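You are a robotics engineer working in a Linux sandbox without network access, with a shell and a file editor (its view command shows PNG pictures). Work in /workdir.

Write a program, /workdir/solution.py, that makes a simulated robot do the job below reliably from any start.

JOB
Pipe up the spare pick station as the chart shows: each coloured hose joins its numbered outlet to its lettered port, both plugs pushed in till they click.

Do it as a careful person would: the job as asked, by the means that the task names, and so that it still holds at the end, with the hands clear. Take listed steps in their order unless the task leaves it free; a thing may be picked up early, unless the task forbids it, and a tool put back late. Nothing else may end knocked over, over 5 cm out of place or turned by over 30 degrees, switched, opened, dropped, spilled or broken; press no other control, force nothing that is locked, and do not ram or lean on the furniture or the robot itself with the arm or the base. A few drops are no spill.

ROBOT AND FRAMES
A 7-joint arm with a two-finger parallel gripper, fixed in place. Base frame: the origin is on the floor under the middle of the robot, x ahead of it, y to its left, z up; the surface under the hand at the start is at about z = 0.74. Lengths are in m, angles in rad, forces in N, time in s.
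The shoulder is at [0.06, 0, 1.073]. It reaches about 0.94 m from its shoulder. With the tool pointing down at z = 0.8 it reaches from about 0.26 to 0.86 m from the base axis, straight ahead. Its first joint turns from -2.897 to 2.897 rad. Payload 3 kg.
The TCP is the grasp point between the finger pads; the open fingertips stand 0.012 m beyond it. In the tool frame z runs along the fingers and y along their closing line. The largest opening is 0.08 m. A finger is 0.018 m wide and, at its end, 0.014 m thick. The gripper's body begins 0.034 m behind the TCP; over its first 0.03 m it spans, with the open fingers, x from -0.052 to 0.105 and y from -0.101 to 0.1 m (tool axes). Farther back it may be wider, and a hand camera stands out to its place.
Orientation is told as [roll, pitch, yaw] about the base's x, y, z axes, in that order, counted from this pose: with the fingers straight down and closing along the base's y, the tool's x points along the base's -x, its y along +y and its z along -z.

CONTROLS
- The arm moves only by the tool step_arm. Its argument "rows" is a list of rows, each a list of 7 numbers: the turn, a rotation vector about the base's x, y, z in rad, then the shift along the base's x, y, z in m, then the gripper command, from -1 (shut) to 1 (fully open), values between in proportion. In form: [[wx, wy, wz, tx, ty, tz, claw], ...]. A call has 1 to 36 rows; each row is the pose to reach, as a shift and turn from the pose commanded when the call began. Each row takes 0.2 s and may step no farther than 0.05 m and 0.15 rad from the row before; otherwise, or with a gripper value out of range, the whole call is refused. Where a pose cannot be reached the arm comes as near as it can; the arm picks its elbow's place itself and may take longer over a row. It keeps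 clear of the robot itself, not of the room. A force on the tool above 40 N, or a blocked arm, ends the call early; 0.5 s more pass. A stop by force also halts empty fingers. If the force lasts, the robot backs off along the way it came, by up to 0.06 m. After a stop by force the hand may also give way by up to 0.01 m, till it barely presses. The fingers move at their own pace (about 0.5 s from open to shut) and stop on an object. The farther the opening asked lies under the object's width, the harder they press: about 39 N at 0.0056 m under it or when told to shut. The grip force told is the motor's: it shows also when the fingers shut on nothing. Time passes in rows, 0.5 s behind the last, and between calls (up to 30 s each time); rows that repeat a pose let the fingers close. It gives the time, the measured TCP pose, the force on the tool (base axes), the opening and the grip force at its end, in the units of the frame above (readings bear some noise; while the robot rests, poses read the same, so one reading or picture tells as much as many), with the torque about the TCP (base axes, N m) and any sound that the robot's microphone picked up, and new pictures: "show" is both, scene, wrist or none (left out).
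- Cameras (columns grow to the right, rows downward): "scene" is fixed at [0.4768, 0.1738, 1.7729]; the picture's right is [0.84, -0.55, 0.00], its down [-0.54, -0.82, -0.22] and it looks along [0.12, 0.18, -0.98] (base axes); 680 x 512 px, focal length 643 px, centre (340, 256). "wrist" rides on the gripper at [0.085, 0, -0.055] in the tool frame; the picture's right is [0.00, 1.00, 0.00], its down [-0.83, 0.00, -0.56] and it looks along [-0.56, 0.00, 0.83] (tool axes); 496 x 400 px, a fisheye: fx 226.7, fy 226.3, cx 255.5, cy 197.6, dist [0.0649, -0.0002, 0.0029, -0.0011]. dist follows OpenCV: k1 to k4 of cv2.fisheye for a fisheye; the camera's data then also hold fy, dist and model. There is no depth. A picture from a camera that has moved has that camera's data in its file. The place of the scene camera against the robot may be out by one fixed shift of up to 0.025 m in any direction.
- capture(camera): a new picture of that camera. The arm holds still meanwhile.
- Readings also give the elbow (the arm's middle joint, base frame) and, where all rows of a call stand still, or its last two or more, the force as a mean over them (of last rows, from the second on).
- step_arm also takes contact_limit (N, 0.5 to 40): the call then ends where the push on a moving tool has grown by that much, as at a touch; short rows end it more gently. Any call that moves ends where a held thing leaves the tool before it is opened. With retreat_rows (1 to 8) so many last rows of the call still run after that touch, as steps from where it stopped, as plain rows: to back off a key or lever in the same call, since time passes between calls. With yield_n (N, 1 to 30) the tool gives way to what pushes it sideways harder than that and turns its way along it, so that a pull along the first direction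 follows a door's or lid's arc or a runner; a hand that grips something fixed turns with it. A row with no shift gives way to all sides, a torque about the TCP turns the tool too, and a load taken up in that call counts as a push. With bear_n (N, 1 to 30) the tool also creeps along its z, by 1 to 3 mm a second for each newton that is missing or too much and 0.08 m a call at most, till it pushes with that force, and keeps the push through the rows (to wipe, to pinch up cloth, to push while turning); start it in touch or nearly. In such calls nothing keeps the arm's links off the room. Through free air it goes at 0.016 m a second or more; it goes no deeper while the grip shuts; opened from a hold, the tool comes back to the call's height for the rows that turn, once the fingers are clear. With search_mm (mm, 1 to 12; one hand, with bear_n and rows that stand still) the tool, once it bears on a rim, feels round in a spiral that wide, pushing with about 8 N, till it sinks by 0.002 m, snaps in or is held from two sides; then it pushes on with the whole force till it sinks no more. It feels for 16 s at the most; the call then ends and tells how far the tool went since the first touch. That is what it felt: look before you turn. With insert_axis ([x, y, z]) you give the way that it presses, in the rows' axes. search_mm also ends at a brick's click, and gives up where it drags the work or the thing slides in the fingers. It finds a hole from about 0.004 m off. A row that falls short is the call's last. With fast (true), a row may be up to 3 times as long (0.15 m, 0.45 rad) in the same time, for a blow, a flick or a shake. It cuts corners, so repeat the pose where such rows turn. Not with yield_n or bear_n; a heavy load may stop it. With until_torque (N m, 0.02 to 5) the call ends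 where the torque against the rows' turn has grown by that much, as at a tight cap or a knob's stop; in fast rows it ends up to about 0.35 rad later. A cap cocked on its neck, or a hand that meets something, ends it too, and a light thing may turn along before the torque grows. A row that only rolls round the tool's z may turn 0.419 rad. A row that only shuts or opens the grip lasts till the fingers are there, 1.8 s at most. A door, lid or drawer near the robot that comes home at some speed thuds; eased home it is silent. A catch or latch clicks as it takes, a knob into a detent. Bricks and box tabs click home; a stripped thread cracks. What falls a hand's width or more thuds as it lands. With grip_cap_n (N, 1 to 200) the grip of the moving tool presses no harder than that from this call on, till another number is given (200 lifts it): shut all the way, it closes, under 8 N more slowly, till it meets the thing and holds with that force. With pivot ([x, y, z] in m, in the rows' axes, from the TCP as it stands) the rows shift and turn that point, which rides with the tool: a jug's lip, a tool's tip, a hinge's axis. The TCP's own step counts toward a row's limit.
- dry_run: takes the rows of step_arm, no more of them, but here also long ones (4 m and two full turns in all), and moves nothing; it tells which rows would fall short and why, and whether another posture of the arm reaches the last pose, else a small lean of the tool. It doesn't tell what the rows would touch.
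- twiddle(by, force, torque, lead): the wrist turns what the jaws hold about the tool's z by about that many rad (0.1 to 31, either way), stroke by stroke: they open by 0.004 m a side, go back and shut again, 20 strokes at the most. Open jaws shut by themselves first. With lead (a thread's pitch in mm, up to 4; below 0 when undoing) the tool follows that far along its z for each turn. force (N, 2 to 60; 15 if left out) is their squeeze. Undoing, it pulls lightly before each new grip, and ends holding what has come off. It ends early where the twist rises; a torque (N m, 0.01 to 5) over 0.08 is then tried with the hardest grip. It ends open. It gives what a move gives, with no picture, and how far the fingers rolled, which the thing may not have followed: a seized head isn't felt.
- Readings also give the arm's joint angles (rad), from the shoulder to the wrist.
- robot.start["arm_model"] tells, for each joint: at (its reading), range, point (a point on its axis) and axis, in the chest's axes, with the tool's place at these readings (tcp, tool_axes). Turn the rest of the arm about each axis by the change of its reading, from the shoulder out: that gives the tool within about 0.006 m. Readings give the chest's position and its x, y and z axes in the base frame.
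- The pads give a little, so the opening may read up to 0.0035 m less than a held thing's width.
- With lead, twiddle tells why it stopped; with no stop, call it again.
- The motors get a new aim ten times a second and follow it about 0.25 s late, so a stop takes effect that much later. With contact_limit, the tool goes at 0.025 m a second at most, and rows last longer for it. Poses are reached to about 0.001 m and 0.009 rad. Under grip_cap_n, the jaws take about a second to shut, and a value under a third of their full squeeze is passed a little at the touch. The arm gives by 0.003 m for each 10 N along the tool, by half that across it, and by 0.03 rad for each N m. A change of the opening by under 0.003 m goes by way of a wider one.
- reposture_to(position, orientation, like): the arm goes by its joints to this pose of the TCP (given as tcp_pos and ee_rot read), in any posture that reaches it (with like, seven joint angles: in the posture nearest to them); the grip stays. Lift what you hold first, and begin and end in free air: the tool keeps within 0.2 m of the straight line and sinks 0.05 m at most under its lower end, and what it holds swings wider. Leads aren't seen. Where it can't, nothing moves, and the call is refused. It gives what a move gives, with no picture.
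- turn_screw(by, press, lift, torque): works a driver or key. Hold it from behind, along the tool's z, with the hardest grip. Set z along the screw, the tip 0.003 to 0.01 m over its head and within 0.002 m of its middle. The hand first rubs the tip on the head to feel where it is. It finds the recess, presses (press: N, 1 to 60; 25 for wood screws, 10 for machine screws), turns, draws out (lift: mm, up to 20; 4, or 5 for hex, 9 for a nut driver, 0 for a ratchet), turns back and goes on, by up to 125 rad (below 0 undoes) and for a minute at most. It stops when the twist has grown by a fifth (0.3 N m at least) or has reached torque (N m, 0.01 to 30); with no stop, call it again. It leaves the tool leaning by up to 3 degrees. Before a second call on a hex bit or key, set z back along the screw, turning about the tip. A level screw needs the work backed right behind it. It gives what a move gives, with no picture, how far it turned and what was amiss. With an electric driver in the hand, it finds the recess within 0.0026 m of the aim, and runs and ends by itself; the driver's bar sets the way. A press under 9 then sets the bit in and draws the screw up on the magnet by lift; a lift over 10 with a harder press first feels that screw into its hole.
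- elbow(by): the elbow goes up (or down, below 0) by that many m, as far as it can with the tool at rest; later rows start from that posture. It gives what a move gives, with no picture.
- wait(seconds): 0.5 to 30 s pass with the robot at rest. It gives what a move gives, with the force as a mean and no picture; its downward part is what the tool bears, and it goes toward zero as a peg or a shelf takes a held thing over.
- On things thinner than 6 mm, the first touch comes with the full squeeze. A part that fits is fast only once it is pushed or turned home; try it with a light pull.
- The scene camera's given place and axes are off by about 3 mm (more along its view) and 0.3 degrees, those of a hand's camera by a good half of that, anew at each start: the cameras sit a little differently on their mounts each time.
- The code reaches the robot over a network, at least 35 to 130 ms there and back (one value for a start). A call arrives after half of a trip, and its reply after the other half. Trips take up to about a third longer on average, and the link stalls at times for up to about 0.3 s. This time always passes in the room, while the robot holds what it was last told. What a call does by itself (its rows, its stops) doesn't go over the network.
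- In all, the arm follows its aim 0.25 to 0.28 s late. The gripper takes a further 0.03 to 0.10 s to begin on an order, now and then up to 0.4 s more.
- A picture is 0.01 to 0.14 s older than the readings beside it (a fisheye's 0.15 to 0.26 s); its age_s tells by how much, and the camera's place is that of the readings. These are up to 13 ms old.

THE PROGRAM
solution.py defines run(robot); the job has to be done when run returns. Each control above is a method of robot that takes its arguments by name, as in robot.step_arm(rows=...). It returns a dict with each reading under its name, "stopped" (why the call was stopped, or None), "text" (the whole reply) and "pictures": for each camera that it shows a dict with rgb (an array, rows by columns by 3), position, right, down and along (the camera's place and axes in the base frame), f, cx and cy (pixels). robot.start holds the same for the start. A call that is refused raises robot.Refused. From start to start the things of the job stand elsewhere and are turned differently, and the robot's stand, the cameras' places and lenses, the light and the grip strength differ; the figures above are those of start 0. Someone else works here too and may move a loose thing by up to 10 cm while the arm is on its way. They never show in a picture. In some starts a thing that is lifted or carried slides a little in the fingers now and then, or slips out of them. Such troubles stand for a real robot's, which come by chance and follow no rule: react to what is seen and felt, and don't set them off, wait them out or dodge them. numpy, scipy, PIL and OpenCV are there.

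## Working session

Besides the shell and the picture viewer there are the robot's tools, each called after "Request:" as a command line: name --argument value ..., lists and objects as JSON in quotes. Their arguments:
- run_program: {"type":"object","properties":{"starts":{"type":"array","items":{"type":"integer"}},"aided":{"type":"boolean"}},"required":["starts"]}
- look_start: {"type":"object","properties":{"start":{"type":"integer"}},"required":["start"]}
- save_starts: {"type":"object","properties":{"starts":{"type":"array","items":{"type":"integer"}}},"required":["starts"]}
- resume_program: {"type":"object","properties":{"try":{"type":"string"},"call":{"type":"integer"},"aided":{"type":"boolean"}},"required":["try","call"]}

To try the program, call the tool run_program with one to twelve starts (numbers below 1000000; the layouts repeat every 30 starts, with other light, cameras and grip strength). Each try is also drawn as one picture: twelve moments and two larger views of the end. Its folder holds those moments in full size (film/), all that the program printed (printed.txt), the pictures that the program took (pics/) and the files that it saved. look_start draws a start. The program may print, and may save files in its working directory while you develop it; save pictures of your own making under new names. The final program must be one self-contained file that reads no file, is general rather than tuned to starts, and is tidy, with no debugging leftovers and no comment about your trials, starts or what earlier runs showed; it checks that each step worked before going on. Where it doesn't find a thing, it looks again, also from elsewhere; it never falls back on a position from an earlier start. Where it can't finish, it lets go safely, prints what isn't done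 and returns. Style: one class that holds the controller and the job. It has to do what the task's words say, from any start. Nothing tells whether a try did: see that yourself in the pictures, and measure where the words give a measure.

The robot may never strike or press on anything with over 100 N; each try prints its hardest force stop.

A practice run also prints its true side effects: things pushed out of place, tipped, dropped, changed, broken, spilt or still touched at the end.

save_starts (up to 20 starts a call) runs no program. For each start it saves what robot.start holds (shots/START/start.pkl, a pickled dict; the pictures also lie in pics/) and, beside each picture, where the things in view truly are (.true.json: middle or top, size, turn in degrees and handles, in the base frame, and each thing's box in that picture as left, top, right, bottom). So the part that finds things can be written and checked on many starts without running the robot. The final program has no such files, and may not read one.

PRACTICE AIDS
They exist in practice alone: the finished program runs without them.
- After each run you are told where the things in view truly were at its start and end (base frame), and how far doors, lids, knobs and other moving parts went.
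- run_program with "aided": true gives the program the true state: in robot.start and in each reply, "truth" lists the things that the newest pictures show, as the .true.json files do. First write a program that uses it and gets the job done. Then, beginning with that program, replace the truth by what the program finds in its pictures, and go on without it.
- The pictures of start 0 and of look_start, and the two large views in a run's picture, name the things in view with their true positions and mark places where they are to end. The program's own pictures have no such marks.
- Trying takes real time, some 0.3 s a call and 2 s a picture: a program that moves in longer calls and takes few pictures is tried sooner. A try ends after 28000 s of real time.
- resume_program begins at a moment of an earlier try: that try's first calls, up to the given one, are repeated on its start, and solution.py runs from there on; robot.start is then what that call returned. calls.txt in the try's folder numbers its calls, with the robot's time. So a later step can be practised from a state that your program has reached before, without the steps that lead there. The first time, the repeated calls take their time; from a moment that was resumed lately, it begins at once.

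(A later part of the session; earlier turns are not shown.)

```bash
cd /workdir && sed -n 420,830p core.py
```

```text
        radius = np.hypot(*np.mgrid[-9:10, -9:10]) * cell
        label, ground = (radius >= 0.006) & (radius <= 0.0105), (radius >= 0.0145) & (radius <= 0.018)
        kernel = (label / label.sum() - ground / ground.sum()).astype(np.float32)
        response = np.clip(cv2.filter2D(shade, -1, kernel) / 0.6, -0.5, 1.0)
        best = (-1.0, 0.0, 0.0, 0.0)
        for yaw in np.radians(np.arange(-179.0, 180.0, 2.0)):
            offsets = np.rint(LABELS @ turn([0, 0, yaw]).T / cell).astype(int)
            score = sum(np.roll(response, (-dy, -dx), (0, 1)) for dx, dy, _ in offsets) / len(offsets)
            j, i = np.unravel_index(score.argmax(), score.shape)
            best = max(best, (float(score[j, i]), xs[i], ys[j], yaw))
        return best

    def sight_mark(self, view, mark, is_label, reach):
        """The pixel at which a label or a socket's hole near the station point mark is seen, or None."""
        cell = 0.0004
        half = 34 if is_label else 16
        y, x = np.mgrid[-half:half + 1, -half:half + 1] * cell
        if is_label:
            size = np.maximum(abs(x), abs(y))
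            bright, dark = (size > 0.009) & (size <= 0.011), (size > 0.011) & (size < 0.013)
        else:
            size = np.hypot(x, y)
            bright, dark = (size > 0.0035) & (size < 0.0058), size < 0.003
        kernel = (bright / bright.sum() - dark / dark.sum()).astype(np.float32)
        margin = int(reach / cell)
        steps = np.arange(-half - margin, half + margin + 1) * cell
        centre = self.to_base(mark)
        patch = sample(view, grid(centre, self.frame[:, 0], self.frame[:, 1], steps, steps)).mean(2)
        score = cv2.matchTemplate(patch, kernel, cv2.TM_CCORR)
        top = peak(score)
        if top is None or patch.min() < 1 or score.max() < 0.25 * patch.mean():
            return None
        return project(view, centre + self.frame[:, :2] @ (top - margin) * cell)

    def fit_station(self, views):
        """Fits the station's place and the hand camera's mounting error to the labels and holes seen."""
        marks = np.vstack([LABELS, HOLES])
        state = np.r_[self.origin, np.arctan2(self.frame[1, 0], self.frame[0, 0]), self.mount_error]
        for reach in (0.008, 0.004, 0.003):
            seen = []
            for view in views:
                mounted = self.remount(view, state[4:])
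                pixels = {k: self.sight_mark(mounted, mark, k < len(LABELS), reach) for k, mark in enumerate(marks)}
                pixels = {k: pixel for k, pixel in pixels.items() if pixel is not None}
                if pixels:
                    seen.append((view, marks[list(pixels)], np.array(list(pixels.values()))))

            def misfit(x):
                errors = [project(self.remount(view, x[4:]), x[:3] + points @ turn([0, 0, x[3]]).T) - pixels
                          for view, points, pixels in seen]
                return np.concatenate([*map(np.ravel, errors), 0.3 * x[4:] / 0.003, [0.3 * x[2] / 0.001]])

            fit = least_squares(misfit, state, loss="cauchy", f_scale=0.4, x_scale=0.001)
            state = fit.x
            self.origin, self.frame = state[:3], turn([0, 0, state[3]])
        self.mount_error = state[4:]
        return int((np.linalg.norm(fit.fun[:-7].reshape(-1, 2), axis=1) < 0.8).sum())

    def sight_station(self, views):
        """Takes the station's rough place from the best of the views. Tells whether any shows it."""
        score, x, y, yaw = max(map(self.spot_station, views))
        self.origin, self.frame, self.chart = np.array([x, y, 0.0]), turn(yaw * UP), None
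        return score > 0.55

    def measure_station(self):
        """Looks at the station from five sides, and then at the chart's foot. Tells whether both fit what is seen."""
        ahead = bearing(self.origin)
        views = [self.look_at(self.to_base([0, 0, 0.77]), 0.28, ahead, -0.3)]
        if not self.sight_station(views):
            return False
        for u, distance, twist, tilt in STATION_VIEWS:
            views.append(self.look_at(self.to_base([u, 0, 0.77]), distance, ahead + twist, tilt))
        return self.fit_station(views) > 50 and self.fit_chart([self.overlook(u, 0.11) for u in (-0.08, 0.08)]) > 0.6

    def find_station(self):
        """Looks for the station from one place after the other."""
        views = [self.view_of(picture) for picture in self.now["pictures"].values()]
        for ahead in (0.0, 0.9, -0.5, 0.45):
            if self.sight_station(views) and self.measure_station():
                return True
            self.follow(self.over(0.42 * heading(ahead) + 1.1 * UP, tool_axes(ahead, -0.2)), rest=1)
            views = [self.look("scene"), self.look()]
        return False

    def fit_chart(self, views):
        """Finds the chart by the edge along its foot. Gives the share of that edge that was seen."""
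        cell = 0.002
        xs, ys = np.arange(-0.5, 0.5, cell), np.arange(0.17, 0.40, cell)
        step = np.float32(np.repeat([-1, 1], 5) / 5)[:, None]
        sights = [self.free_sight(view) for view in views]
        best = (-1.0, None)
        for angle in np.radians(np.arange(-24, 25.0)):
            axes = self.frame @ turn(angle * UP)
            points = grid(self.to_base(TABLE_Z * UP), axes[:, 0], axes[:, 1], xs, ys)
            edges = [cv2.filter2D(np.log(sample(view, points).mean(2) + 8), -1, step)
                     * (cv2.erode(sample(view, points, sight), np.ones((11, 3))) > 0.99)
                     for view, sight in zip(views, sights)]
            edge = np.tanh(np.max(edges, axis=0) / 0.25)
            score = cv2.blur(edge, (int(CHART_WIDTH / cell), 1), borderType=cv2.BORDER_CONSTANT)
            cell_at = np.unravel_index(score.argmax(), score.shape)
            best = max(best, (score.max(), (points[cell_at], axes)), key=lambda entry: entry[0])
        self.chart = best[1]
        return best[0]

    # ------------------------------------------------------------------- plugs

    def free_sight(self, view):
        """A mask of a wrist picture that leaves out the fingers and, once it is found, the chart."""
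        place, axes = view["tool"]
        mask = np.ones(view["rgb"].shape[:2], np.float32)
        mask[int(project(view, place + axes @ FINGER_CORNER)[1]) - 5:] = 0
        if self.chart is not None:
            rim = shell([(-0.5, 0), (0.5, 0), (0.5, 1), (-0.5, 1)], 0, 0, 0.1)
            height = CHART_TOP - TABLE_Z
            rim = rim[:len(rim) // 2] @ [[CHART_WIDTH + 0.01, 0, 0], [0, 0, 0], [0, CHART_SLOPE * height, height]]
            cv2.fillPoly(mask, [np.int32(project(view, self.chart[0] + rim @ self.chart[1].T))], 0)
        return mask

    def table_map(self, view, colour, height):
        """Where a colour is seen on a level plane."""
        points = grid(self.to_base([0, 0, height]), self.frame[:, 0], self.frame[:, 1], MAP_US, MAP_VS)
        return np.float32(paint(sample(view, points), colour, MAP_CELL) * sample(view, points, self.free_sight(view)))

    def spot_plugs(self, view, colour):
        """Plugs of a colour that seem to lie on the table: (score, middle, axis toward the nose), best first."""
        cover = self.table_map(view, colour, LYING_Z)
        blobs = cv2.GaussianBlur(cover, (0, 0), 4) - cv2.GaussianBlur(cover, (0, 0), 12)
        rows, columns = np.nonzero(ON_TABLE & (blobs > 0.18) & (blobs == cv2.dilate(blobs, np.ones((13, 13)))))
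        angles = np.radians(np.arange(0, 360, 6.0))
        along, across = np.meshgrid(np.arange(-32, 26.0), np.arange(-13, 14.0), indexing="ij")
        cos, sin = np.cos(angles)[:, None, None], np.sin(angles)[:, None, None]
        dx = np.float32(along * cos - across * sin).reshape(len(angles), -1)
        dy = np.float32(along * sin + across * cos).reshape(len(angles), -1)
        side = abs(across)
        body, flanks = (abs(along) <= 8) & (side <= 4), (abs(along) <= 10) & (side >= 9)
        nose, shoulders = (along >= 14) & (side <= 6), (along <= -13) & (side >= 7)
        found = []
        for row, column in zip(rows, columns):
            seen = cv2.remap(cover, dx + np.float32(column), dy + np.float32(row), cv2.INTER_LINEAR)
            seen = seen.reshape(-1, *along.shape)
            hose = seen[:, :12, 9:18].max(2).mean(1)
            score = (0.7 * seen[:, body].mean(1) + 0.5 * np.minimum(hose, 0.6) - seen[:, flanks].mean(1)
                     - 0.7 * seen[:, nose].mean(1) - 0.5 * seen[:, shoulders].mean(1))
            k = score.argmax()
            middle = self.to_base([MAP_US[column], MAP_VS[row], LYING_Z])
            found.append((float(score[k]), middle, self.frame @ heading(angles[k])))
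        return sorted((plug for plug in found if plug[0] > 0.4), key=lambda plug: -plug[0])

    @staticmethod
    def draw_plug(eye, plane, metal, middle, axis):
        """A plug as seen from eye on a square patch (centre, axes, cell, half): its body is 1, its ends are metal."""
        centre, axes, cell, half = plane
        fine = 3
        canvas = np.zeros((fine * (2 * half + 1),) * 2, np.float32)
        side = unit(np.cross(axis, axes[2]))
        angles = np.linspace(0, 2 * np.pi, 16, endpoint=False)[:, None]
        ring = np.cos(angles) * side + np.sin(angles) * np.cross(axis, side)
        level = (eye - middle) @ axis
        shades = {NOSE: metal, BODY: 1.0, COLLAR: metal, STUB: 1.0 if metal else 0.0}
        for part in sorted(shades, key=lambda part: -max(part[0] - level, level - part[1])):
            rays = (np.vstack([middle + end * axis + part[2] * ring for end in part[:2]]) - eye) @ axes.T
            spots = rays[:, :2] / rays[:, 2:] * np.linalg.norm(centre - eye) / cell
            corners = np.rint(((spots + half) * fine + (fine - 1) / 2) * 16).astype(np.int32)
            cv2.fillConvexPoly(canvas, cv2.convexHull(corners), shades[part], cv2.LINE_8, 4)
        return cv2.resize(canvas, (2 * half + 1,) * 2, interpolation=cv2.INTER_AREA)

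    def fit_plug(self, views, colour, middle, axis, keep_height=False):
        """Fits a plug's pose to its outline in the views: middle, axis and the worst view's likeness (1 is good)."""
        cell, half = 0.0005, 56
        steps = np.arange(-half, half + 1) * cell
        black = colour == "black"
        metal = -0.4 if black else 0.0
        patches = []
        for view in views:
            ray = unit(middle - view["position"])
            right = unit(np.cross(view["axes"][1], ray))
            axes = np.array([right, np.cross(ray, right), ray])
            patch = sample(view, grid(middle, axes[0], axes[1], steps, steps))
            cover = np.float32(-np.log(patch.mean(2) + 8) if black else paint(patch, colour, cell))
            patches.append((view["position"], (middle, axes, cell, half), cover))
        side = unit(np.cross(UP, axis))
        top = np.cross(axis, side)

        def pose(x):
            x = x * ([1, 1, 0, 1, 0] if keep_height else 1)
            return middle + x[:3] * 0.001, unit(axis + 0.05 * (x[3] * side + x[4] * top))

        def soft(image, width):
            """Blurs a patch; for a black plug it also takes out what is as smooth as a shadow."""
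            image = cv2.GaussianBlur(image, (0, 0), width)
            return image - cv2.GaussianBlur(image, (0, 0), 7) if black else image

        def compare(x, soften, masks):
            for (eye, plane, cover), mask in zip(patches, masks):
                drawn = self.draw_plug(eye, plane, metal, *pose(x))
                yield soft(drawn, np.hypot(soften, 1.2))[mask], soft(cover, soften)[mask]

        def misfit(x, soften, masks):
            errors = [drawn * (drawn @ seen) / (drawn @ drawn + 1e-6) - seen
                      for drawn, seen in compare(x, soften, masks)]
            return np.concatenate([*errors, 0.1 * x[2:]])

        x = np.zeros(5)
        for soften, rim in ((4.0, 27), (1.0, 13)):
            masks = [cv2.dilate(self.draw_plug(eye, plane, float(black), *pose(x)), np.ones((rim, rim))) > 0.5
                     for eye, plane, _ in patches]
            for _ in range(6):
                slopes = np.array([(misfit(x + d, soften, masks) - misfit(x - d, soften, masks)) / 0.8
                                   for d in 0.4 * np.eye(5)])
                change = -np.linalg.solve(slopes @ slopes.T + 0.01 * np.eye(5), slopes @ misfit(x, soften, masks))
                x = x + np.clip(change, -3, 3)
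                if abs(change).max() < 0.08:
                    break
        likeness = min(np.corrcoef(drawn, seen)[0, 1] if min(drawn.std(), seen.std()) > 0.02 else 0.0
                       for drawn, seen in compare(x, 1.0, masks))
        return *pose(x), float(likeness) / (0.75 if black else 1.0)

    # -------------------------------------------------------------- finding

    def outward(self, degrees):
        """The level direction at this angle in the station's frame: 0 is to the right, 90 toward the chart."""
        return self.frame @ heading(np.radians(degrees))

    def pointing(self, degrees, tilt):
        """Tool axes with the camera toward this direction of the station; a tilt above 0 lowers the camera."""
        return self.frame @ tool_axes(np.radians(degrees + 180), tilt)

    def overlook(self, u, v):
        """A picture from above of the table round a place."""
        axes = self.pointing(0 if u > 0 else 180, -0.45)
        place = self.to_base([u, v, TABLE_Z]) - axes @ (CAMERA_ALONG * 0.32 + CAMERA_AT)
        self.opening = AJAR
        self.straighten()
        self.follow(self.over(place, axes), rest=1)
        return self.look()

    def survey(self, colour, u, v):
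        """Looks at the table round a place, and notes where hoses of other colours lie."""
        view = self.overlook(u, v)
        hoses = {name: np.uint8(self.table_map(view, name, TABLE_Z + 0.003) > (0.4 if name in TINTS else 0.6))
                 for name in CHART}
        hoses["black"] &= 1 - cv2.dilate(sum(hoses[name] for name in TINTS).clip(0, 1), np.ones((11, 11)))
        others = [name for name in CHART if name != colour and not set(CHART[name]) <= set(self.seated)]
        taken = sum(map(hoses.get, others), 0 * hoses[colour])
        fresh = (abs(MAP_US - u - 0.05 * np.sign(u)) < 0.16) & (abs(MAP_VS - v) < 0.25)[:, None]
        self.clutter[fresh] = (ON_TABLE & (taken > 0))[fresh]
        plugs = cv2.morphologyEx(self.clutter, cv2.MORPH_OPEN, cv2.getStructuringElement(cv2.MORPH_ELLIPSE, (9, 9)))
        self.room_maps = [np.minimum(cv2.distanceTransform(1 - things, cv2.DIST_L2, 3) * MAP_CELL, 1)
                          for things in (self.clutter, plugs)]
        return view

    def room(self, points):
        """How near points on the table come to the hoses of other colours, and how near to their plugs."""
        columns, rows = np.rint((self.to_station(points)[:, :2] - [MAP_US[0], MAP_VS[0]]) / MAP_CELL).astype(int).T
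        cells = np.clip(rows, 0, len(MAP_VS) - 1), np.clip(columns, 0, len(MAP_US) - 1)
        return [room_map[cells].min(initial=1.0) for room_map in self.room_maps]

    def loose_plugs(self, colour, side):
        """Yields the loose plugs of a colour as (middle, axis), looking from one place after the other."""
        tried = []
        for u, v in SURVEYS:
            view = self.survey(colour, u * side, v)
            plugs = []
            for _, middle, axis in self.spot_plugs(view, colour)[:6]:
                middle, axis, likeness = self.fit_plug([view], colour, middle, axis, keep_height=True)
                if likeness > 0.64 and all(np.linalg.norm(middle - other) > 0.015 for other in tried):
                    plugs.append((middle, axis))
            self.debug("plugs", colour, u * side, v, [(self.to_station(m)[:2], (a @ self.frame)[:2]) for m, a in plugs])
            for plug in sorted(plugs, key=lambda plug: (min(self.awkwardness(*plug), 1), self.to_station(plug[0])[1])):
                plug = self.measure(colour, *plug)
                if plug is not None:
                    tried.append(plug[0])
                    yield plug

    def awkwardness(self, middle, axis, slant=SLANTS[0]):
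        """How hard it is to take a plug that lies so at a slant: 0 is easy, and from 1 on it is not to be tried."""
        place, axes = self.grasp_pose(middle, axis, slant)
        outward = axes[:, 2] @ heading(bearing(place))
        from_hoses, from_plugs = self.finger_room(place, axes)
        round_wrist = self.wrist_clearance(place, axes, wrist_roll(place, axes))
        return max(np.interp(self.clearance(place, axes), [-0.1, 0.003, 0.012], [10, 1, 0]),
                   np.interp(round_wrist, [-0.1, 0.004, 0.02], [10, 1, 0]),
                   np.interp(outward, [0.41, 0.57, 1.0], [0, 1, 3]),
                   np.interp(yaw_margin(place, axes), [0, 0.3, 0.5], [2, 1, 0]),
                   np.interp(from_hoses, [0, 0.001, 0.012], [1.5, 0.8, 0]),
                   np.interp(from_plugs, [0, 0.005, 0.02], [2, 1, 0]))

    def finger_room(self, place, axes):
        """How far the tips of the fingers, standing ajar, are from other hoses and from their plugs."""
        tips = [(x, side * (AJAR / 2 + y), 0.012) for x in (-0.008, 0, 0.008) for y in (-0.003, 0.002, 0.007, 0.012)
                for side in (-1, 1)]
        tips = place + np.array(tips) @ axes.T
        return self.room(tips[tips[:, 2] < TABLE_Z + 0.005])[0], self.room(tips[tips[:, 2] < TABLE_Z + 0.013])[1]

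    def rank_spots(self, spots):
        """Sorts spots (middle, axis, cost) by how well a plug that lies there can be picked up for plugging."""
        def cost(spot):
            middle, axis, extra = spot
            u, v, _ = self.to_station(middle + 0.02 * axis)
            from_hoses, from_plugs = self.room(middle + np.outer([-0.018, -0.006, 0.006, 0.018], axis))
            crowded = max(0.02 - from_hoses, 0) / 0.02 + max(0.05 - from_plugs, 0) / 0.02
            awkward = sum(self.awkwardness(middle, turn(spring * UP) @ axis) for spring in (-0.2, 0, 0.2))
            used = sum(np.linalg.norm(middle - other) < 0.02 for other in self.used_spots)
            return extra + awkward + crowded + used + max(-0.12 - v, -0.345 - u, u - 0.40, 0) / 0.015

        return [spot[:2] for spot in sorted(spots, key=cost)]

    def trail_spots(self, socket, wish):
        """Places for the free plug of a hose that hangs from a socket, about in the direction wish."""
        foot = np.r_[self.to_base(SOCKETS[socket])[:2], LYING_Z]
        return self.rank_spots([(foot + TRAIL * self.outward(wish + off), self.outward(wish + off), abs(off) / 60)
                                for off in range(-20, 21, 4)])

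    def lane_spots(self, middle, axis):
        """Places beside the station for a plug of a loose hose, with the nose to the front."""
        side = np.sign(self.to_station(middle)[0])
        spots = [(self.to_base([side * u, v, LYING_Z]), self.outward(nose)) for u in np.arange(0.23, 0.37, 0.015)
                 for v in (-0.10, -0.07, -0.04, 0.0) for nose in (235, 255, 270, 285, 305)]
        return self.rank_spots([(place, nose, np.linalg.norm(place - middle) / 0.2 + 1 - nose @ axis
                                 + (1 - nose @ self.outward(270))) for place, nose in spots])

    # --------------------------------------------------------------- picking

    @staticmethod
    def grasp_pose(middle, axis, slant, flip=False):
        """The tool's pose on a lying plug, with the fingers at the angle slant to the way its nose points."""
        top = unit(UP - axis * axis[2])
        z = np.cos(slant) * axis - np.sin(slant) * top
        x = (np.sin(slant) * axis + np.cos(slant) * top) * (-1 if flip else 1)
        lowest = FINGER_CORNER @ abs(np.array([x, 0 * x, z]) @ np.column_stack([top, UP]))
        place = middle - GRIP * np.cos(slant) / np.cos(SLANTS[0]) * axis + (lowest[0] - 0.005) * top
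        place[2] = max(place[2], TABLE_Z + 0.0004 + lowest[1])
        return place, np.column_stack([x, np.cross(z, x), z])

    def close_views(self, point, axis):
        """Two pictures from close by, to the left and to the right of something that lies along axis."""
        axes = upright(point, tool_axes(np.arctan2(axis[1], axis[0]) + np.pi, 0), CRUISE_Z)[1] @ turn([0, 0.26, 0])
        ahead = unit(axes[:, 0] * [1, 1, 0])
        self.opening = AJAR
        views = []
        for sideways in (0.055, -0.055):
            stand = np.r_[point[:2], max(point[2] + 0.08, 0.845)] - 0.01 * ahead + sideways * axes[:, 1]
            if abs(self.to_station(stand)[:2] / [0.17, 0.10]).max() < 1:
                stand[2] = max(stand[2], 0.89)
            stands = [stand + back * (0.5 * UP - self.outward(90)) for back in np.arange(0, 0.2, 0.02)]
            stand = next((stand for stand in stands if self.clearance(stand, axes) > 0.008), stands[-1])
            self.follow(self.over(stand, axes, near=0.16), rest=1)
            views.append(self.look())
        return views

    def measure(self, colour, middle, axis):
        """Looks at a plug from close by. Gives its pose, or None if it is not there."""
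        return self.locate(self.close_views(middle, axis), colour, middle, axis)

    def locate(self, views, colour, middle, axis):
        """A plug's pose in two views, whether it lies flat or is held up by its hose, and whichever way it points."""
        poses = []
        for way in (axis, -axis):
            flat = self.fit_plug(views, colour, middle, way, keep_height=True)
            free = self.fit_plug(views, colour, *flat[:2])
            free = self.fit_plug(views, colour, *free[:2]) if free[0][2] > LYING_Z + 0.004 else free
            self.debug("measure", colour, flat, free)
            lifted = (free[0][2] > LYING_Z + 0.0025 or abs(free[1][2]) > 0.16) and free[2] > flat[2]
            poses.append(free if lifted else (flat[0], unit(flat[1] * [1, 1, 0]), flat[2]))
            if colour != "black" and poses[0][2] > 0.94:
                break
        middle, axis, likeness = max(poses, key=lambda pose: pose[2])
        middle[2] = max(middle[2], TABLE_Z + NOSE[2] - 0.02 * axis[2])
        return (middle, axis) if likeness > 0.75 else None

    def hose_holds(self, colour, middle, axis):
        """Follows the hose behind a plug in two views, and gives places to take it by: (point, axis, offset)."""
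        views = self.close_views(middle - 0.085 * unit(axis * [1, 1, 0]), axis)
        covers = [np.float32(paint(view["rgb"], colour, 0.0007)) for view in views]
        bends = 0.06 * np.array(list(itertools.product(range(-7, 8), repeat=2)))
        point, way = middle + COLLAR[0] * axis, axis
        holds = []
        for offset in COLLAR[0] - np.arange(0.01, 0.135, 0.01):
            side = unit(np.cross(UP, way))
            ways = unit(way + bends @ [side, np.cross(way, side)])
            points = point - ways[:, None] * np.linspace(0.003, 0.018, 6)[:, None]
            points[..., 2] = np.maximum(points[..., 2], TABLE_Z + STUB[2])
            seen = np.min([sample(view, points, cover) for view, cover in zip(views, covers)], axis=0).mean(1)
            k = np.argmax(seen - 0.1 * np.linalg.norm(bends, axis=1))
            if seen[k] < 0.2:
                break
            way = unit(point - points[k, -1])
            point = point - 0.01 * way
            holds.append((point - 0.002 * UP, way, offset))
        self.debug("hose", [self.to_station(hold[0]) for hold in holds[1::3]])
        return holds

    def gauge(self, colour):
        """How far the held plug has slid along its axis, by the ends of its coloured body; None if it isn't seen."""
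        view = self.look()
        middle, axis = self.position + self.axes @ self.held[0], self.axes @ self.held[1]
        cell = 0.00025
        lengths = np.arange(-0.030, 0.030, cell)
        facing = unit(view["position"] - middle)
        strip = sample(view, grid(middle + 0.005 * facing, self.axes[:, 1], axis, np.arange(-8, 9) * 0.0004, lengths))
        if colour == "black":
            cover = -np.log(strip.mean((1, 2)) + 8)
        else:
            cover = paint(strip, colour, cell).mean(1)
        ends = np.repeat([-1, 1, 0, 1, -1], [16, 16, 48, 16, 16]) / 32
        score = np.correlate(cover, ends)
        k = score.argmax()
        shift = lengths[k] + (len(ends) - 1) / 2 * cell
        self.debug("gauge", colour, shift, score[k])
        return shift if score[k] > 0.15 else None
```

```bash
cd /workdir && sed -n 830,1231p core.py
```

```text
    def holds(self):
        return PLUG_WIDTHS[0] < self.now["gripper_width"] < PLUG_WIDTHS[1]

    def failures(self, place, axes):
        """How often a grasp much like this one has failed."""
        return sum(np.linalg.norm(place - other) < 0.015 and np.linalg.norm(axes - other_axes) < 0.3
                   for other, other_axes in self.failed_grasps)

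    def grab(self, place, axes, least=PLUG_WIDTHS[0]):
        """Shuts the fingers at the given pose of the tool. Tells whether they hold something of the right width."""
        self.opening = AJAR
        height = 0.02 if np.linalg.norm(self.aim[0] - place) < 0.04 else 0.04
        if (self.follow(self.over(place + height * UP, axes, near=0.16))
                and self.wrist_clearance(place, axes, self.now["joint angles"][6]) > 0.002
                and self.follow([(place + rise * UP, axes) for rise in (0.005, 0.002, 0.0007, 0)], step=0.012, rest=1)
                and self.position[2] < place[2] + 0.004):
            self.set_opening(0.0)
            if least < self.now["gripper_width"] < PLUG_WIDTHS[1]:
                return True
        self.failed_grasps.append((place, axes))
        return False

    def pick(self, colour, middle, axis, slant):
        """Takes a plug at a slant, and grips it anew if it sits too far in or out. A flat one is pressed true."""
        for least, most in GRIP_ERRORS:
            place, axes = self.grasp_pose(middle, axis, slant)
            if not self.grab(place, axes):
                break
            if axis[2] == 0:
                self.go(place - 0.0018 * UP, axes, rest=2)
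            self.debug("flat", axis[2] == 0, self.position[2] - place[2], self.force)
            self.held = (self.axes.T @ (middle - self.position) * [1, 0, 1], unit(self.axes.T @ axis * [1, 0, 1]))
            self.go(place + 0.002 * UP, axes)
            if not self.regauge(colour):
                break
            if least < self.grip_error() < most:
                return True
            middle = middle + self.grip_error() * unit(axis * [1, 1, 0])
            self.let_go(0.02 * UP)
        self.let_go(0.05 * UP)
        return False

    def grip_error(self):
        """How much farther than is best the held plug stands out of the fingers."""
        return self.held[0] @ self.held[1] - GRIP

    def regauge(self, colour):
        shift = self.gauge(colour) if self.holds() else None
        if shift is None:
            return False
        self.held = (self.held[0] + shift * self.held[1], self.held[1])
        return True

    def let_go(self, retreat):
        self.set_opening(AJAR, rows=2)
        self.held = None
        self.go(self.aim[0] + retreat, step=0.02)

    def shift_route(self, start, end, nose, loose):
        """Waypoints that move a plug; a loose hose that has to turn far is lifted clear and laid out anew."""
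        swing = abs(yaw_and_tilt(*start)[0] - yaw_and_tilt(*end)[0])
        low = [(end[0] + 0.05 * UP, end[1]), (end[0] + 0.01 * UP, end[1])]
        if swing < (1.0 if loose else 2.0):
            return [(start[0] + 0.05 * UP, start[1]), *low]
        if loose:
            above = end[0] - 0.17 * nose
            return [(start[0] + 0.05 * UP, start[1]), upright(*start, 1.02), upright(above, end[1], 1.02),
                    upright(above, end[1], 0.97), *low]
        return None

    def shift_plug(self, holds, goals, loose):
        """Moves a plug that the hand cannot take at a slant to the first of the goals that it can get to."""
        def grasp(point, axis, slant, flip, skew):
            return self.grasp_pose(point, turn(skew * UP) @ axis, slant, flip)

        def cost(hold, way):
            pose = grasp(*hold[:2], *way)
            gap = min(self.clearance(*pose), self.finger_room(*pose)[1] - 0.001)
            if gap < 0.001 or yaw_margin(*pose) < 0.3:
                return np.inf
            return (abs(way[0] - np.pi / 2) + abs(way[2]) + 15 * abs(hold[2]) + self.failures(*pose)
                    - 100 * min(gap, 0.008) - min(yaw_margin(*pose), 1))

        ways = itertools.product(np.radians([90, 75, 105, 60, 120]), (False, True), (0, -0.25, 0.25))
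        options = sorted(((cost(hold, way), hold, way) for way in ways for hold in holds), key=lambda option: option[0])
        for _, (point, axis, offset), way in (option for option in options[:30] if option[0] < np.inf):
            start = grasp(point, axis, *way)
            by_hose = offset < COLLAR[0]
            start = start[0] + 0.003 * UP * (self.finger_room(*start)[0] < 0.001 and not by_hose), start[1]
            for middle, nose in goals[:12]:
                place, axes = grasp(middle + offset * nose, nose, *way)
                end = np.r_[place[:2], max(start[0][2], place[2]) + 0.002], axes
                route = self.shift_route(start, end, nose, loose)
                if route and self.clearance(*end) > 0.003 and yaw_margin(*end) > 0.3:
                    break
            else:
                continue
            if self.reaches(self.over(start[0] + 0.04 * UP, start[1], near=0.16) + [start] + route):
                self.debug("shift", self.to_station(middle)[:2], (nose @ self.frame)[:2], np.degrees(way[0]), way[1:], offset, len(route), self.clearance(*start), self.awkwardness(middle, nose))
                if self.grab(*start, least=0.0 if by_hose else PLUG_WIDTHS[0]) and self.follow(route, step=0.025):
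                    self.go(end[0], step=0.01)
                self.let_go(0.08 * UP)
                self.used_spots.append(middle)
                return True
        return False

    # -------------------------------------------------------------- plugging

    def plug_pose(self, socket, lean, held, height):
        """The tool's pose, leaning toward lean, that has a held plug upright with its tip this high over a socket."""
        middle, axis = held
        axes = self.pointing(lean, np.arctan2(axis[0], axis[2]))
        return self.to_base(SOCKETS[socket]) + height * UP - axes @ (middle + NOSE[1] * axis), axes

    def leans(self, socket, held):
        """The directions in which the hand has room to lean at a socket, the best first."""
        wish = LEANS[socket]
        for lean in sorted(range(wish - 50, wish + 51, 5), key=lambda lean: abs(lean - wish)):
            pose = self.plug_pose(socket, lean, held, -0.012)
            if self.clearance(*pose) > 0.002 and yaw_margin(*pose) > 0.3:
                yield lean

    def laying_route(self, socket, lean, trail, share):
        """Waypoints that lift a hose clear, touch its free plug down in the direction trail and draw it to a socket.

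        The hanging hose falls the way that the held plug's tail is tipped; share (0 to 1) tips it toward trail.
        """
        place, axes = self.aim
        stage, lean_axes = self.plug_pose(socket, lean, self.held, 0.04)
        plumb = upright(stage, lean_axes, CRUISE_Z)[1]

        def tipped(angle, part):
            return turn(part * turn_between(plumb, turn(angle * np.cross(UP, trail)) @ lean_axes)) @ plumb

        hanging = tipped(0.6, share)
        above = np.r_[(stage + TOUCHDOWN * trail + HANG * unit(hanging @ self.held[1] * [1, 1, 0]))[:2], CRUISE_Z]
        above = above if share else upright(above, hanging, CRUISE_Z)[0]
        hanging = turn(min(2.85 + YAW_MIDDLE + bearing(above) - yaw_and_tilt(stage, hanging)[0], 0) * UP) @ hanging
        crossing = self.to_station(place)[0] * np.sign(self.to_station(above)[0]) < 0.165
        height = 1.19 if crossing and self.seated else 1.08 if crossing else 1.01
        return [upright(place, axes, height), upright(above, hanging, height), (above, hanging),
                (stage + 0.06 * trail + 0.025 * UP, tipped(0.35, max(share, 0.5))), (stage, lean_axes)]

    def tethered_route(self, socket, lean):
        """Waypoints that take a hose's second plug over the other hoses to a socket."""
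        stage, lean_axes = self.plug_pose(socket, lean, self.held, 0.045)
        swung = sidelong(stage, lean_axes)
        return [upright(stage + 0.02 * self.outward(lean), swung, 0.955), (np.r_[stage[:2], 0.93], swung),
                (np.r_[stage[:2], 0.905], lean_axes), (stage, lean_axes)]

    def depth(self, socket):
        """How far the held plug's tip is under a socket's mouth."""
        tip = self.position + self.axes @ (self.held[0] + NOSE[1] * self.held[1])
        return SOCKETS[socket][2] - self.to_station(tip)[2]

    def press(self, socket, place, axes):
        """Pushes the held plug down from a pose over a socket, easing off side loads. Gives "in", "rim" or "off"."""
        if not self.go(place + 0.003 * UP, axes, step=0.015, rest=2):
            return "off"
        idle = self.force
        self.clicked = False
        for reach in (0.003, 0.0055, 0.008, 0.011, 0.0145, 0.0175, 0.020):
            self.send([(place - reach * UP, axes)] * 3)
            push = self.force - idle
            self.debug("press", reach, self.depth(socket), push @ self.frame, self.now.get("heard"))
            if self.clicked or self.now["stopped"] or push[2] > 26:
                break
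            if push[2] > 5 and self.depth(socket) < 0.0025:
                return "rim"
            if push[2] < 3.5 and self.depth(socket) > 0.0085:
                return "off"
            place[:2] += 0.00015 * push[:2]
        return "in" if self.stays(idle) else "off"

    def stays(self, idle):
        """Tries the held plug with a light pull."""
        seat = self.position
        ease = np.r_[self.aim[0][:2], seat[2]], self.aim[1]
        for lift in (0.0015, 0.0028, 0.004, 0.005):
            self.send([(ease[0] + lift * UP, ease[1])] * 3)
            pull = (idle - self.force)[2]
            self.debug("pull", pull, self.position[2] - seat[2], self.now.get("heard"))
            if self.position[2] - seat[2] > 0.0025:
                break
            if pull > 3:
                self.send([ease] * 2)
                return True
        return False

    def shove(self, socket):
        """Takes a plug that stands in a socket by its collar and pushes on its shoulder. Tells whether it is home."""
        axes = self.aim[1]
        mouth = self.to_base(SOCKETS[socket]) - axes @ FINGER_CORNER
        place = mouth + 0.0285 * UP
        self.set_opening(AJAR, rows=2)
        self.follow([(np.r_[self.aim[0][:2], place[2]], axes), (place, axes)], step=0.01, rest=1)
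        self.set_opening(0.0)
        idle = self.force
        for reach in np.arange(0.005, 0.023, 0.0025):
            self.send([(place - reach * UP, axes)] * 3)
            self.debug("shove", reach, (self.position - mouth)[2], (self.force - idle) @ self.frame, self.now["gripper_width"])
            if self.clicked or self.now["stopped"] or (self.force - idle)[2] > 27:
                break
        home = self.clicked or ((self.force - idle)[2] > 22 and (self.position - mouth)[2] < 0.0205)
        self.send([(np.r_[self.aim[0][:2], self.position[2]], axes)] * 2)
        return home

    def insert(self, colour, socket, lean):
        """Feels for a socket's hole with light touches and pushes the held plug in. Tells whether it found the hole."""
        if not self.regauge(colour) or abs(self.grip_error()) > 0.006:
            return False
        place, axes = self.plug_pose(socket, lean, self.held, 0.0)
        for along, across in PROBES:
            outcome = self.press(socket, place + along * self.outward(lean) + across * self.outward(lean + 90), axes)
            self.debug("insert", socket, along, across, outcome)
            if outcome == "in":
                return True
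            self.go(np.r_[self.aim[0][:2], place[2] + 0.004], step=0.01)
            if outcome == "off":
                break
        return False

    def withdraw(self):
        """Lets go of a plug that stands in a socket and rises clear of the hoses."""
        self.let_go(-0.035 * self.axes[:, 2])
        place, axes = np.r_[self.aim[0][:2], 0.97], self.aim[1]
        swung = sidelong(place, axes)
        rise = [(place - 0.10 * UP, axes)] if np.allclose(swung, axes) else [(place - 0.04 * UP, axes), (place, swung)]
        self.follow([*rise, upright(place, swung, CRUISE_Z)])

    def put_down(self, spots):
        """Lays the held plug on the first spot that the hand can get to, and lets go."""
        here = self.aim
        for spot in spots if self.holds() else []:
            place, axes = self.grasp_pose(*spot, SLANTS[0])
            inward = unit((self.origin - place) * [1, 1, 0])
            route = [(np.r_[here[0][:2], 0.93], here[1]), upright(*here, 0.955),
                     upright(place + 0.09 * inward, axes, 0.94), (place + 0.03 * UP, axes), (place + 0.008 * UP, axes)]
            if self.reaches(route):
                self.follow(route, step=0.03)
                break
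        self.let_go(0.05 * UP)

    def plan_route(self, socket, trail):
        """A lean at the socket and waypoints to there that the arm can follow, or None."""
        for lean, share in itertools.product(self.leans(socket, self.held), (0,) if trail is None else (1, 0.5, 0)):
            if trail is None:
                route = self.tethered_route(socket, lean)
            else:
                route = self.laying_route(socket, lean, trail, share)
            if self.reaches(route + [self.plug_pose(socket, lean, self.held, -0.012)]):
                self.debug("lean", lean, share)
                return lean, route
        return None

    def deliver(self, colour, socket):
        """Carries the held plug to a socket and pushes it home. A loose hose's other end is laid out on the way."""
        anchor = self.anchor(colour)
        spots = self.trail_spots(anchor or socket, TRAILS[colour])
        place, axes = self.aim
        inward = unit((self.origin - place) * [1, 1, 0]) * (0.09 if anchor else 0.0)
        lifted = self.follow([(place + 0.04 * UP, axes), upright(place + inward, axes, 0.94)], step=0.03)
        self.raise_elbow()
        plan = lifted and self.plan_route(socket, None if anchor else spots[0][1])
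        if plan and self.follow(plan[1], step=0.03, rest=1) and self.insert(colour, socket, plan[0]):
            if self.clicked or self.shove(socket) or self.shove(socket):
                self.seated[socket] = colour
            self.withdraw()
        else:
            self.put_down(spots if anchor else self.trail_spots(socket, TRAILS[colour] + 30))

    def lay_anew(self, colour, socket):
        """Draws a seated plug out again to lay its hose out afresh, when the free end is out of the hand's reach."""
        middle, axis = LYING_Z * UP, heading(0)
        place, axes = self.grasp_pose(middle, axis, SLANTS[0])
        held = axes.T @ (middle - place), axes.T @ axis
        for lean in self.leans(socket, held):
            place, axes = self.plug_pose(socket, lean, held, -SEATED_DEPTH)
            hover = place - 0.035 * axes[:, 2]
            route = self.over(np.r_[hover[:2], 0.97], sidelong(hover, axes))
            route += [(np.r_[hover[:2], 0.92], axes), (hover, axes)]
            if self.reaches(route + [(place, axes)]):
                break
        else:
            return
        if self.follow(route) and self.go(place, axes, step=0.01, rest=1):
            self.set_opening(0.0)
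            self.held = held
            idle = self.force
            for lift in np.arange(0.002, 0.02, 0.002) if self.regauge(colour) else []:
                self.send([(place + lift * UP, axes)] * 2)
                self.debug("unplug", lift, self.depth(socket), (idle - self.force)[2])
                if (idle - self.force)[2] > 22 or self.popped:
                    break
            self.send([(self.position, axes)] * 2)
        if self.popped and self.holds():
            self.popped = False
            del self.seated[socket]
            self.deliver(colour, socket)
        else:
            self.withdraw()

    def slanted_grasps(self, middle, axis, loose):
        """The ways to take a plug for plugging, the best first: (middle, axis, slant). Some turn it a little."""
        slants = SLANTS[:1] if loose else SLANTS[::-1] if axis[2] < 0 else SLANTS
        options = []
        for (rank, slant), skew in itertools.product(enumerate(slants), (0, -0.13, 0.13, -0.26, 0.26, -0.38, 0.38)):
            turned = turn(skew * UP) @ axis
            turned[2] = axis[2]
            way = middle + 0.005 * (turned - axis), turned, slant
            awkward = self.awkwardness(*way) + 0.4 * self.failures(*self.grasp_pose(*way))
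            if awkward < 1:
                options.append((awkward + 0.3 * rank + 2 * abs(skew), way))
        self.debug("ways", [round(option[0], 2) for option in options])
        return [way for _, way in sorted(options, key=lambda option: option[0])]

    def anchor(self, colour):
        """The socket in which a hose already has one end, or None."""
        return next((socket for socket in CHART[colour] if socket in self.seated), None)

    def advance(self, colour, socket):
        """Does the next thing that brings a loose plug nearer to a socket. Tells whether there was any."""
        anchor = self.anchor(colour)
        for middle, axis in self.loose_plugs(colour, np.sign(np.cos(np.radians(TRAILS[colour])))):
            for way in self.slanted_grasps(middle, axis, not anchor):
                start = self.grasp_pose(*way)
                if self.reaches(self.over(start[0] + 0.04 * UP, start[1], near=0.16) + [start]):
                    self.debug("way", np.degrees(way[2]), np.degrees(np.cross(axis, way[1])[2]), self.clearance(*start), self.wrist_clearance(*start, wrist_roll(*start)))
                    if self.pick(colour, *way):
                        self.deliver(colour, socket)
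                    self.failed_grasps.append(start)
                    return True
            goals = self.trail_spots(anchor, TRAILS[colour]) if anchor else self.lane_spots(middle, axis)
            holds = [(middle + offset * axis, axis, offset) for offset in (0, -0.007, 0.007)]
            if (self.shift_plug(holds, goals, not anchor)
                    or self.shift_plug(self.hose_holds(colour, middle, axis), goals, not anchor)):
                return True
        return False

    def check_seats(self):
        """After the sound of a plug coming out: looks from three sides which of the seated ones are still there."""
        target = self.to_base([0, 0, 0.8])
        self.rise()
        views = [self.look_at(target, 0.26, bearing(target) + twist, 0) for twist in (-1.2, 0.4, 2.0)]
        steps = np.arange(-40, 41) * 0.0005
        for socket, colour in list(self.seated.items()):
            middle = self.to_base(SOCKETS[socket]) + (NOSE[1] - SEATED_DEPTH) * UP
            sides = [unit(np.cross(UP, middle - view["position"])) for view in views]
            patches = [sample(view, grid(middle, side, UP, steps, steps)) for view, side in zip(views, sides)]
            shares = [paint(patch, colour, 0.0005)[28:53, 33:48].mean() for patch in patches]
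            self.debug("seat", socket, shares)
            if max(shares) < 0.3:
                del self.seated[socket]
        self.popped = False

    def plug_in(self, colour, socket):
        """One round of attempts to get a hose's plug into a socket."""
        self.debug("=====", colour, socket)
        self.failed_grasps, self.used_spots = [], []
        for _ in range(ATTEMPTS):
            if socket in self.seated or self.popped or not self.advance(colour, socket):
                break
        if self.popped:
            self.check_seats()

    def work(self):
        """Fills the sockets in their order. A hose whose second plug can't be had is laid anew for another round."""
        rounds = dict.fromkeys(LEANS, 0)
        while waiting := [socket for socket in LEANS if socket not in self.seated and rounds[socket] < ROUNDS]:
            socket, colour = waiting[0], colour_of(waiting[0])
            self.plug_in(colour, socket)
            rounds[socket] += 1
            if socket not in self.seated and self.anchor(colour) and rounds[socket] < ROUNDS:
                self.lay_anew(colour, self.anchor(colour))

    def stand_clear(self):
        """Lays down what is still in the hand, and rises clear of the hoses."""
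        if self.held is not None:
            self.put_down(self.lane_spots(self.position, self.outward(270)))
        self.rise()
        self.set_opening(0.08)

    def run(self):
        try:
            if self.find_station():
                self.work()
            else:
                print("The station was not found.")
        except self.robot.Refused as refusal:
            print(f"The robot refused a move: {refusal}")
        with contextlib.suppress(self.robot.Refused):
            self.stand_clear()
        missing = [f"{colour_of(socket)} into {socket}" for socket in SOCKETS if socket not in self.seated]
        print(f"Not plugged: {', '.join(missing)}." if missing else "All five hoses are plugged in at both ends.")

    def debug(self, *values):
        pass


def run(robot):
    PipeUp(robot).run()
```

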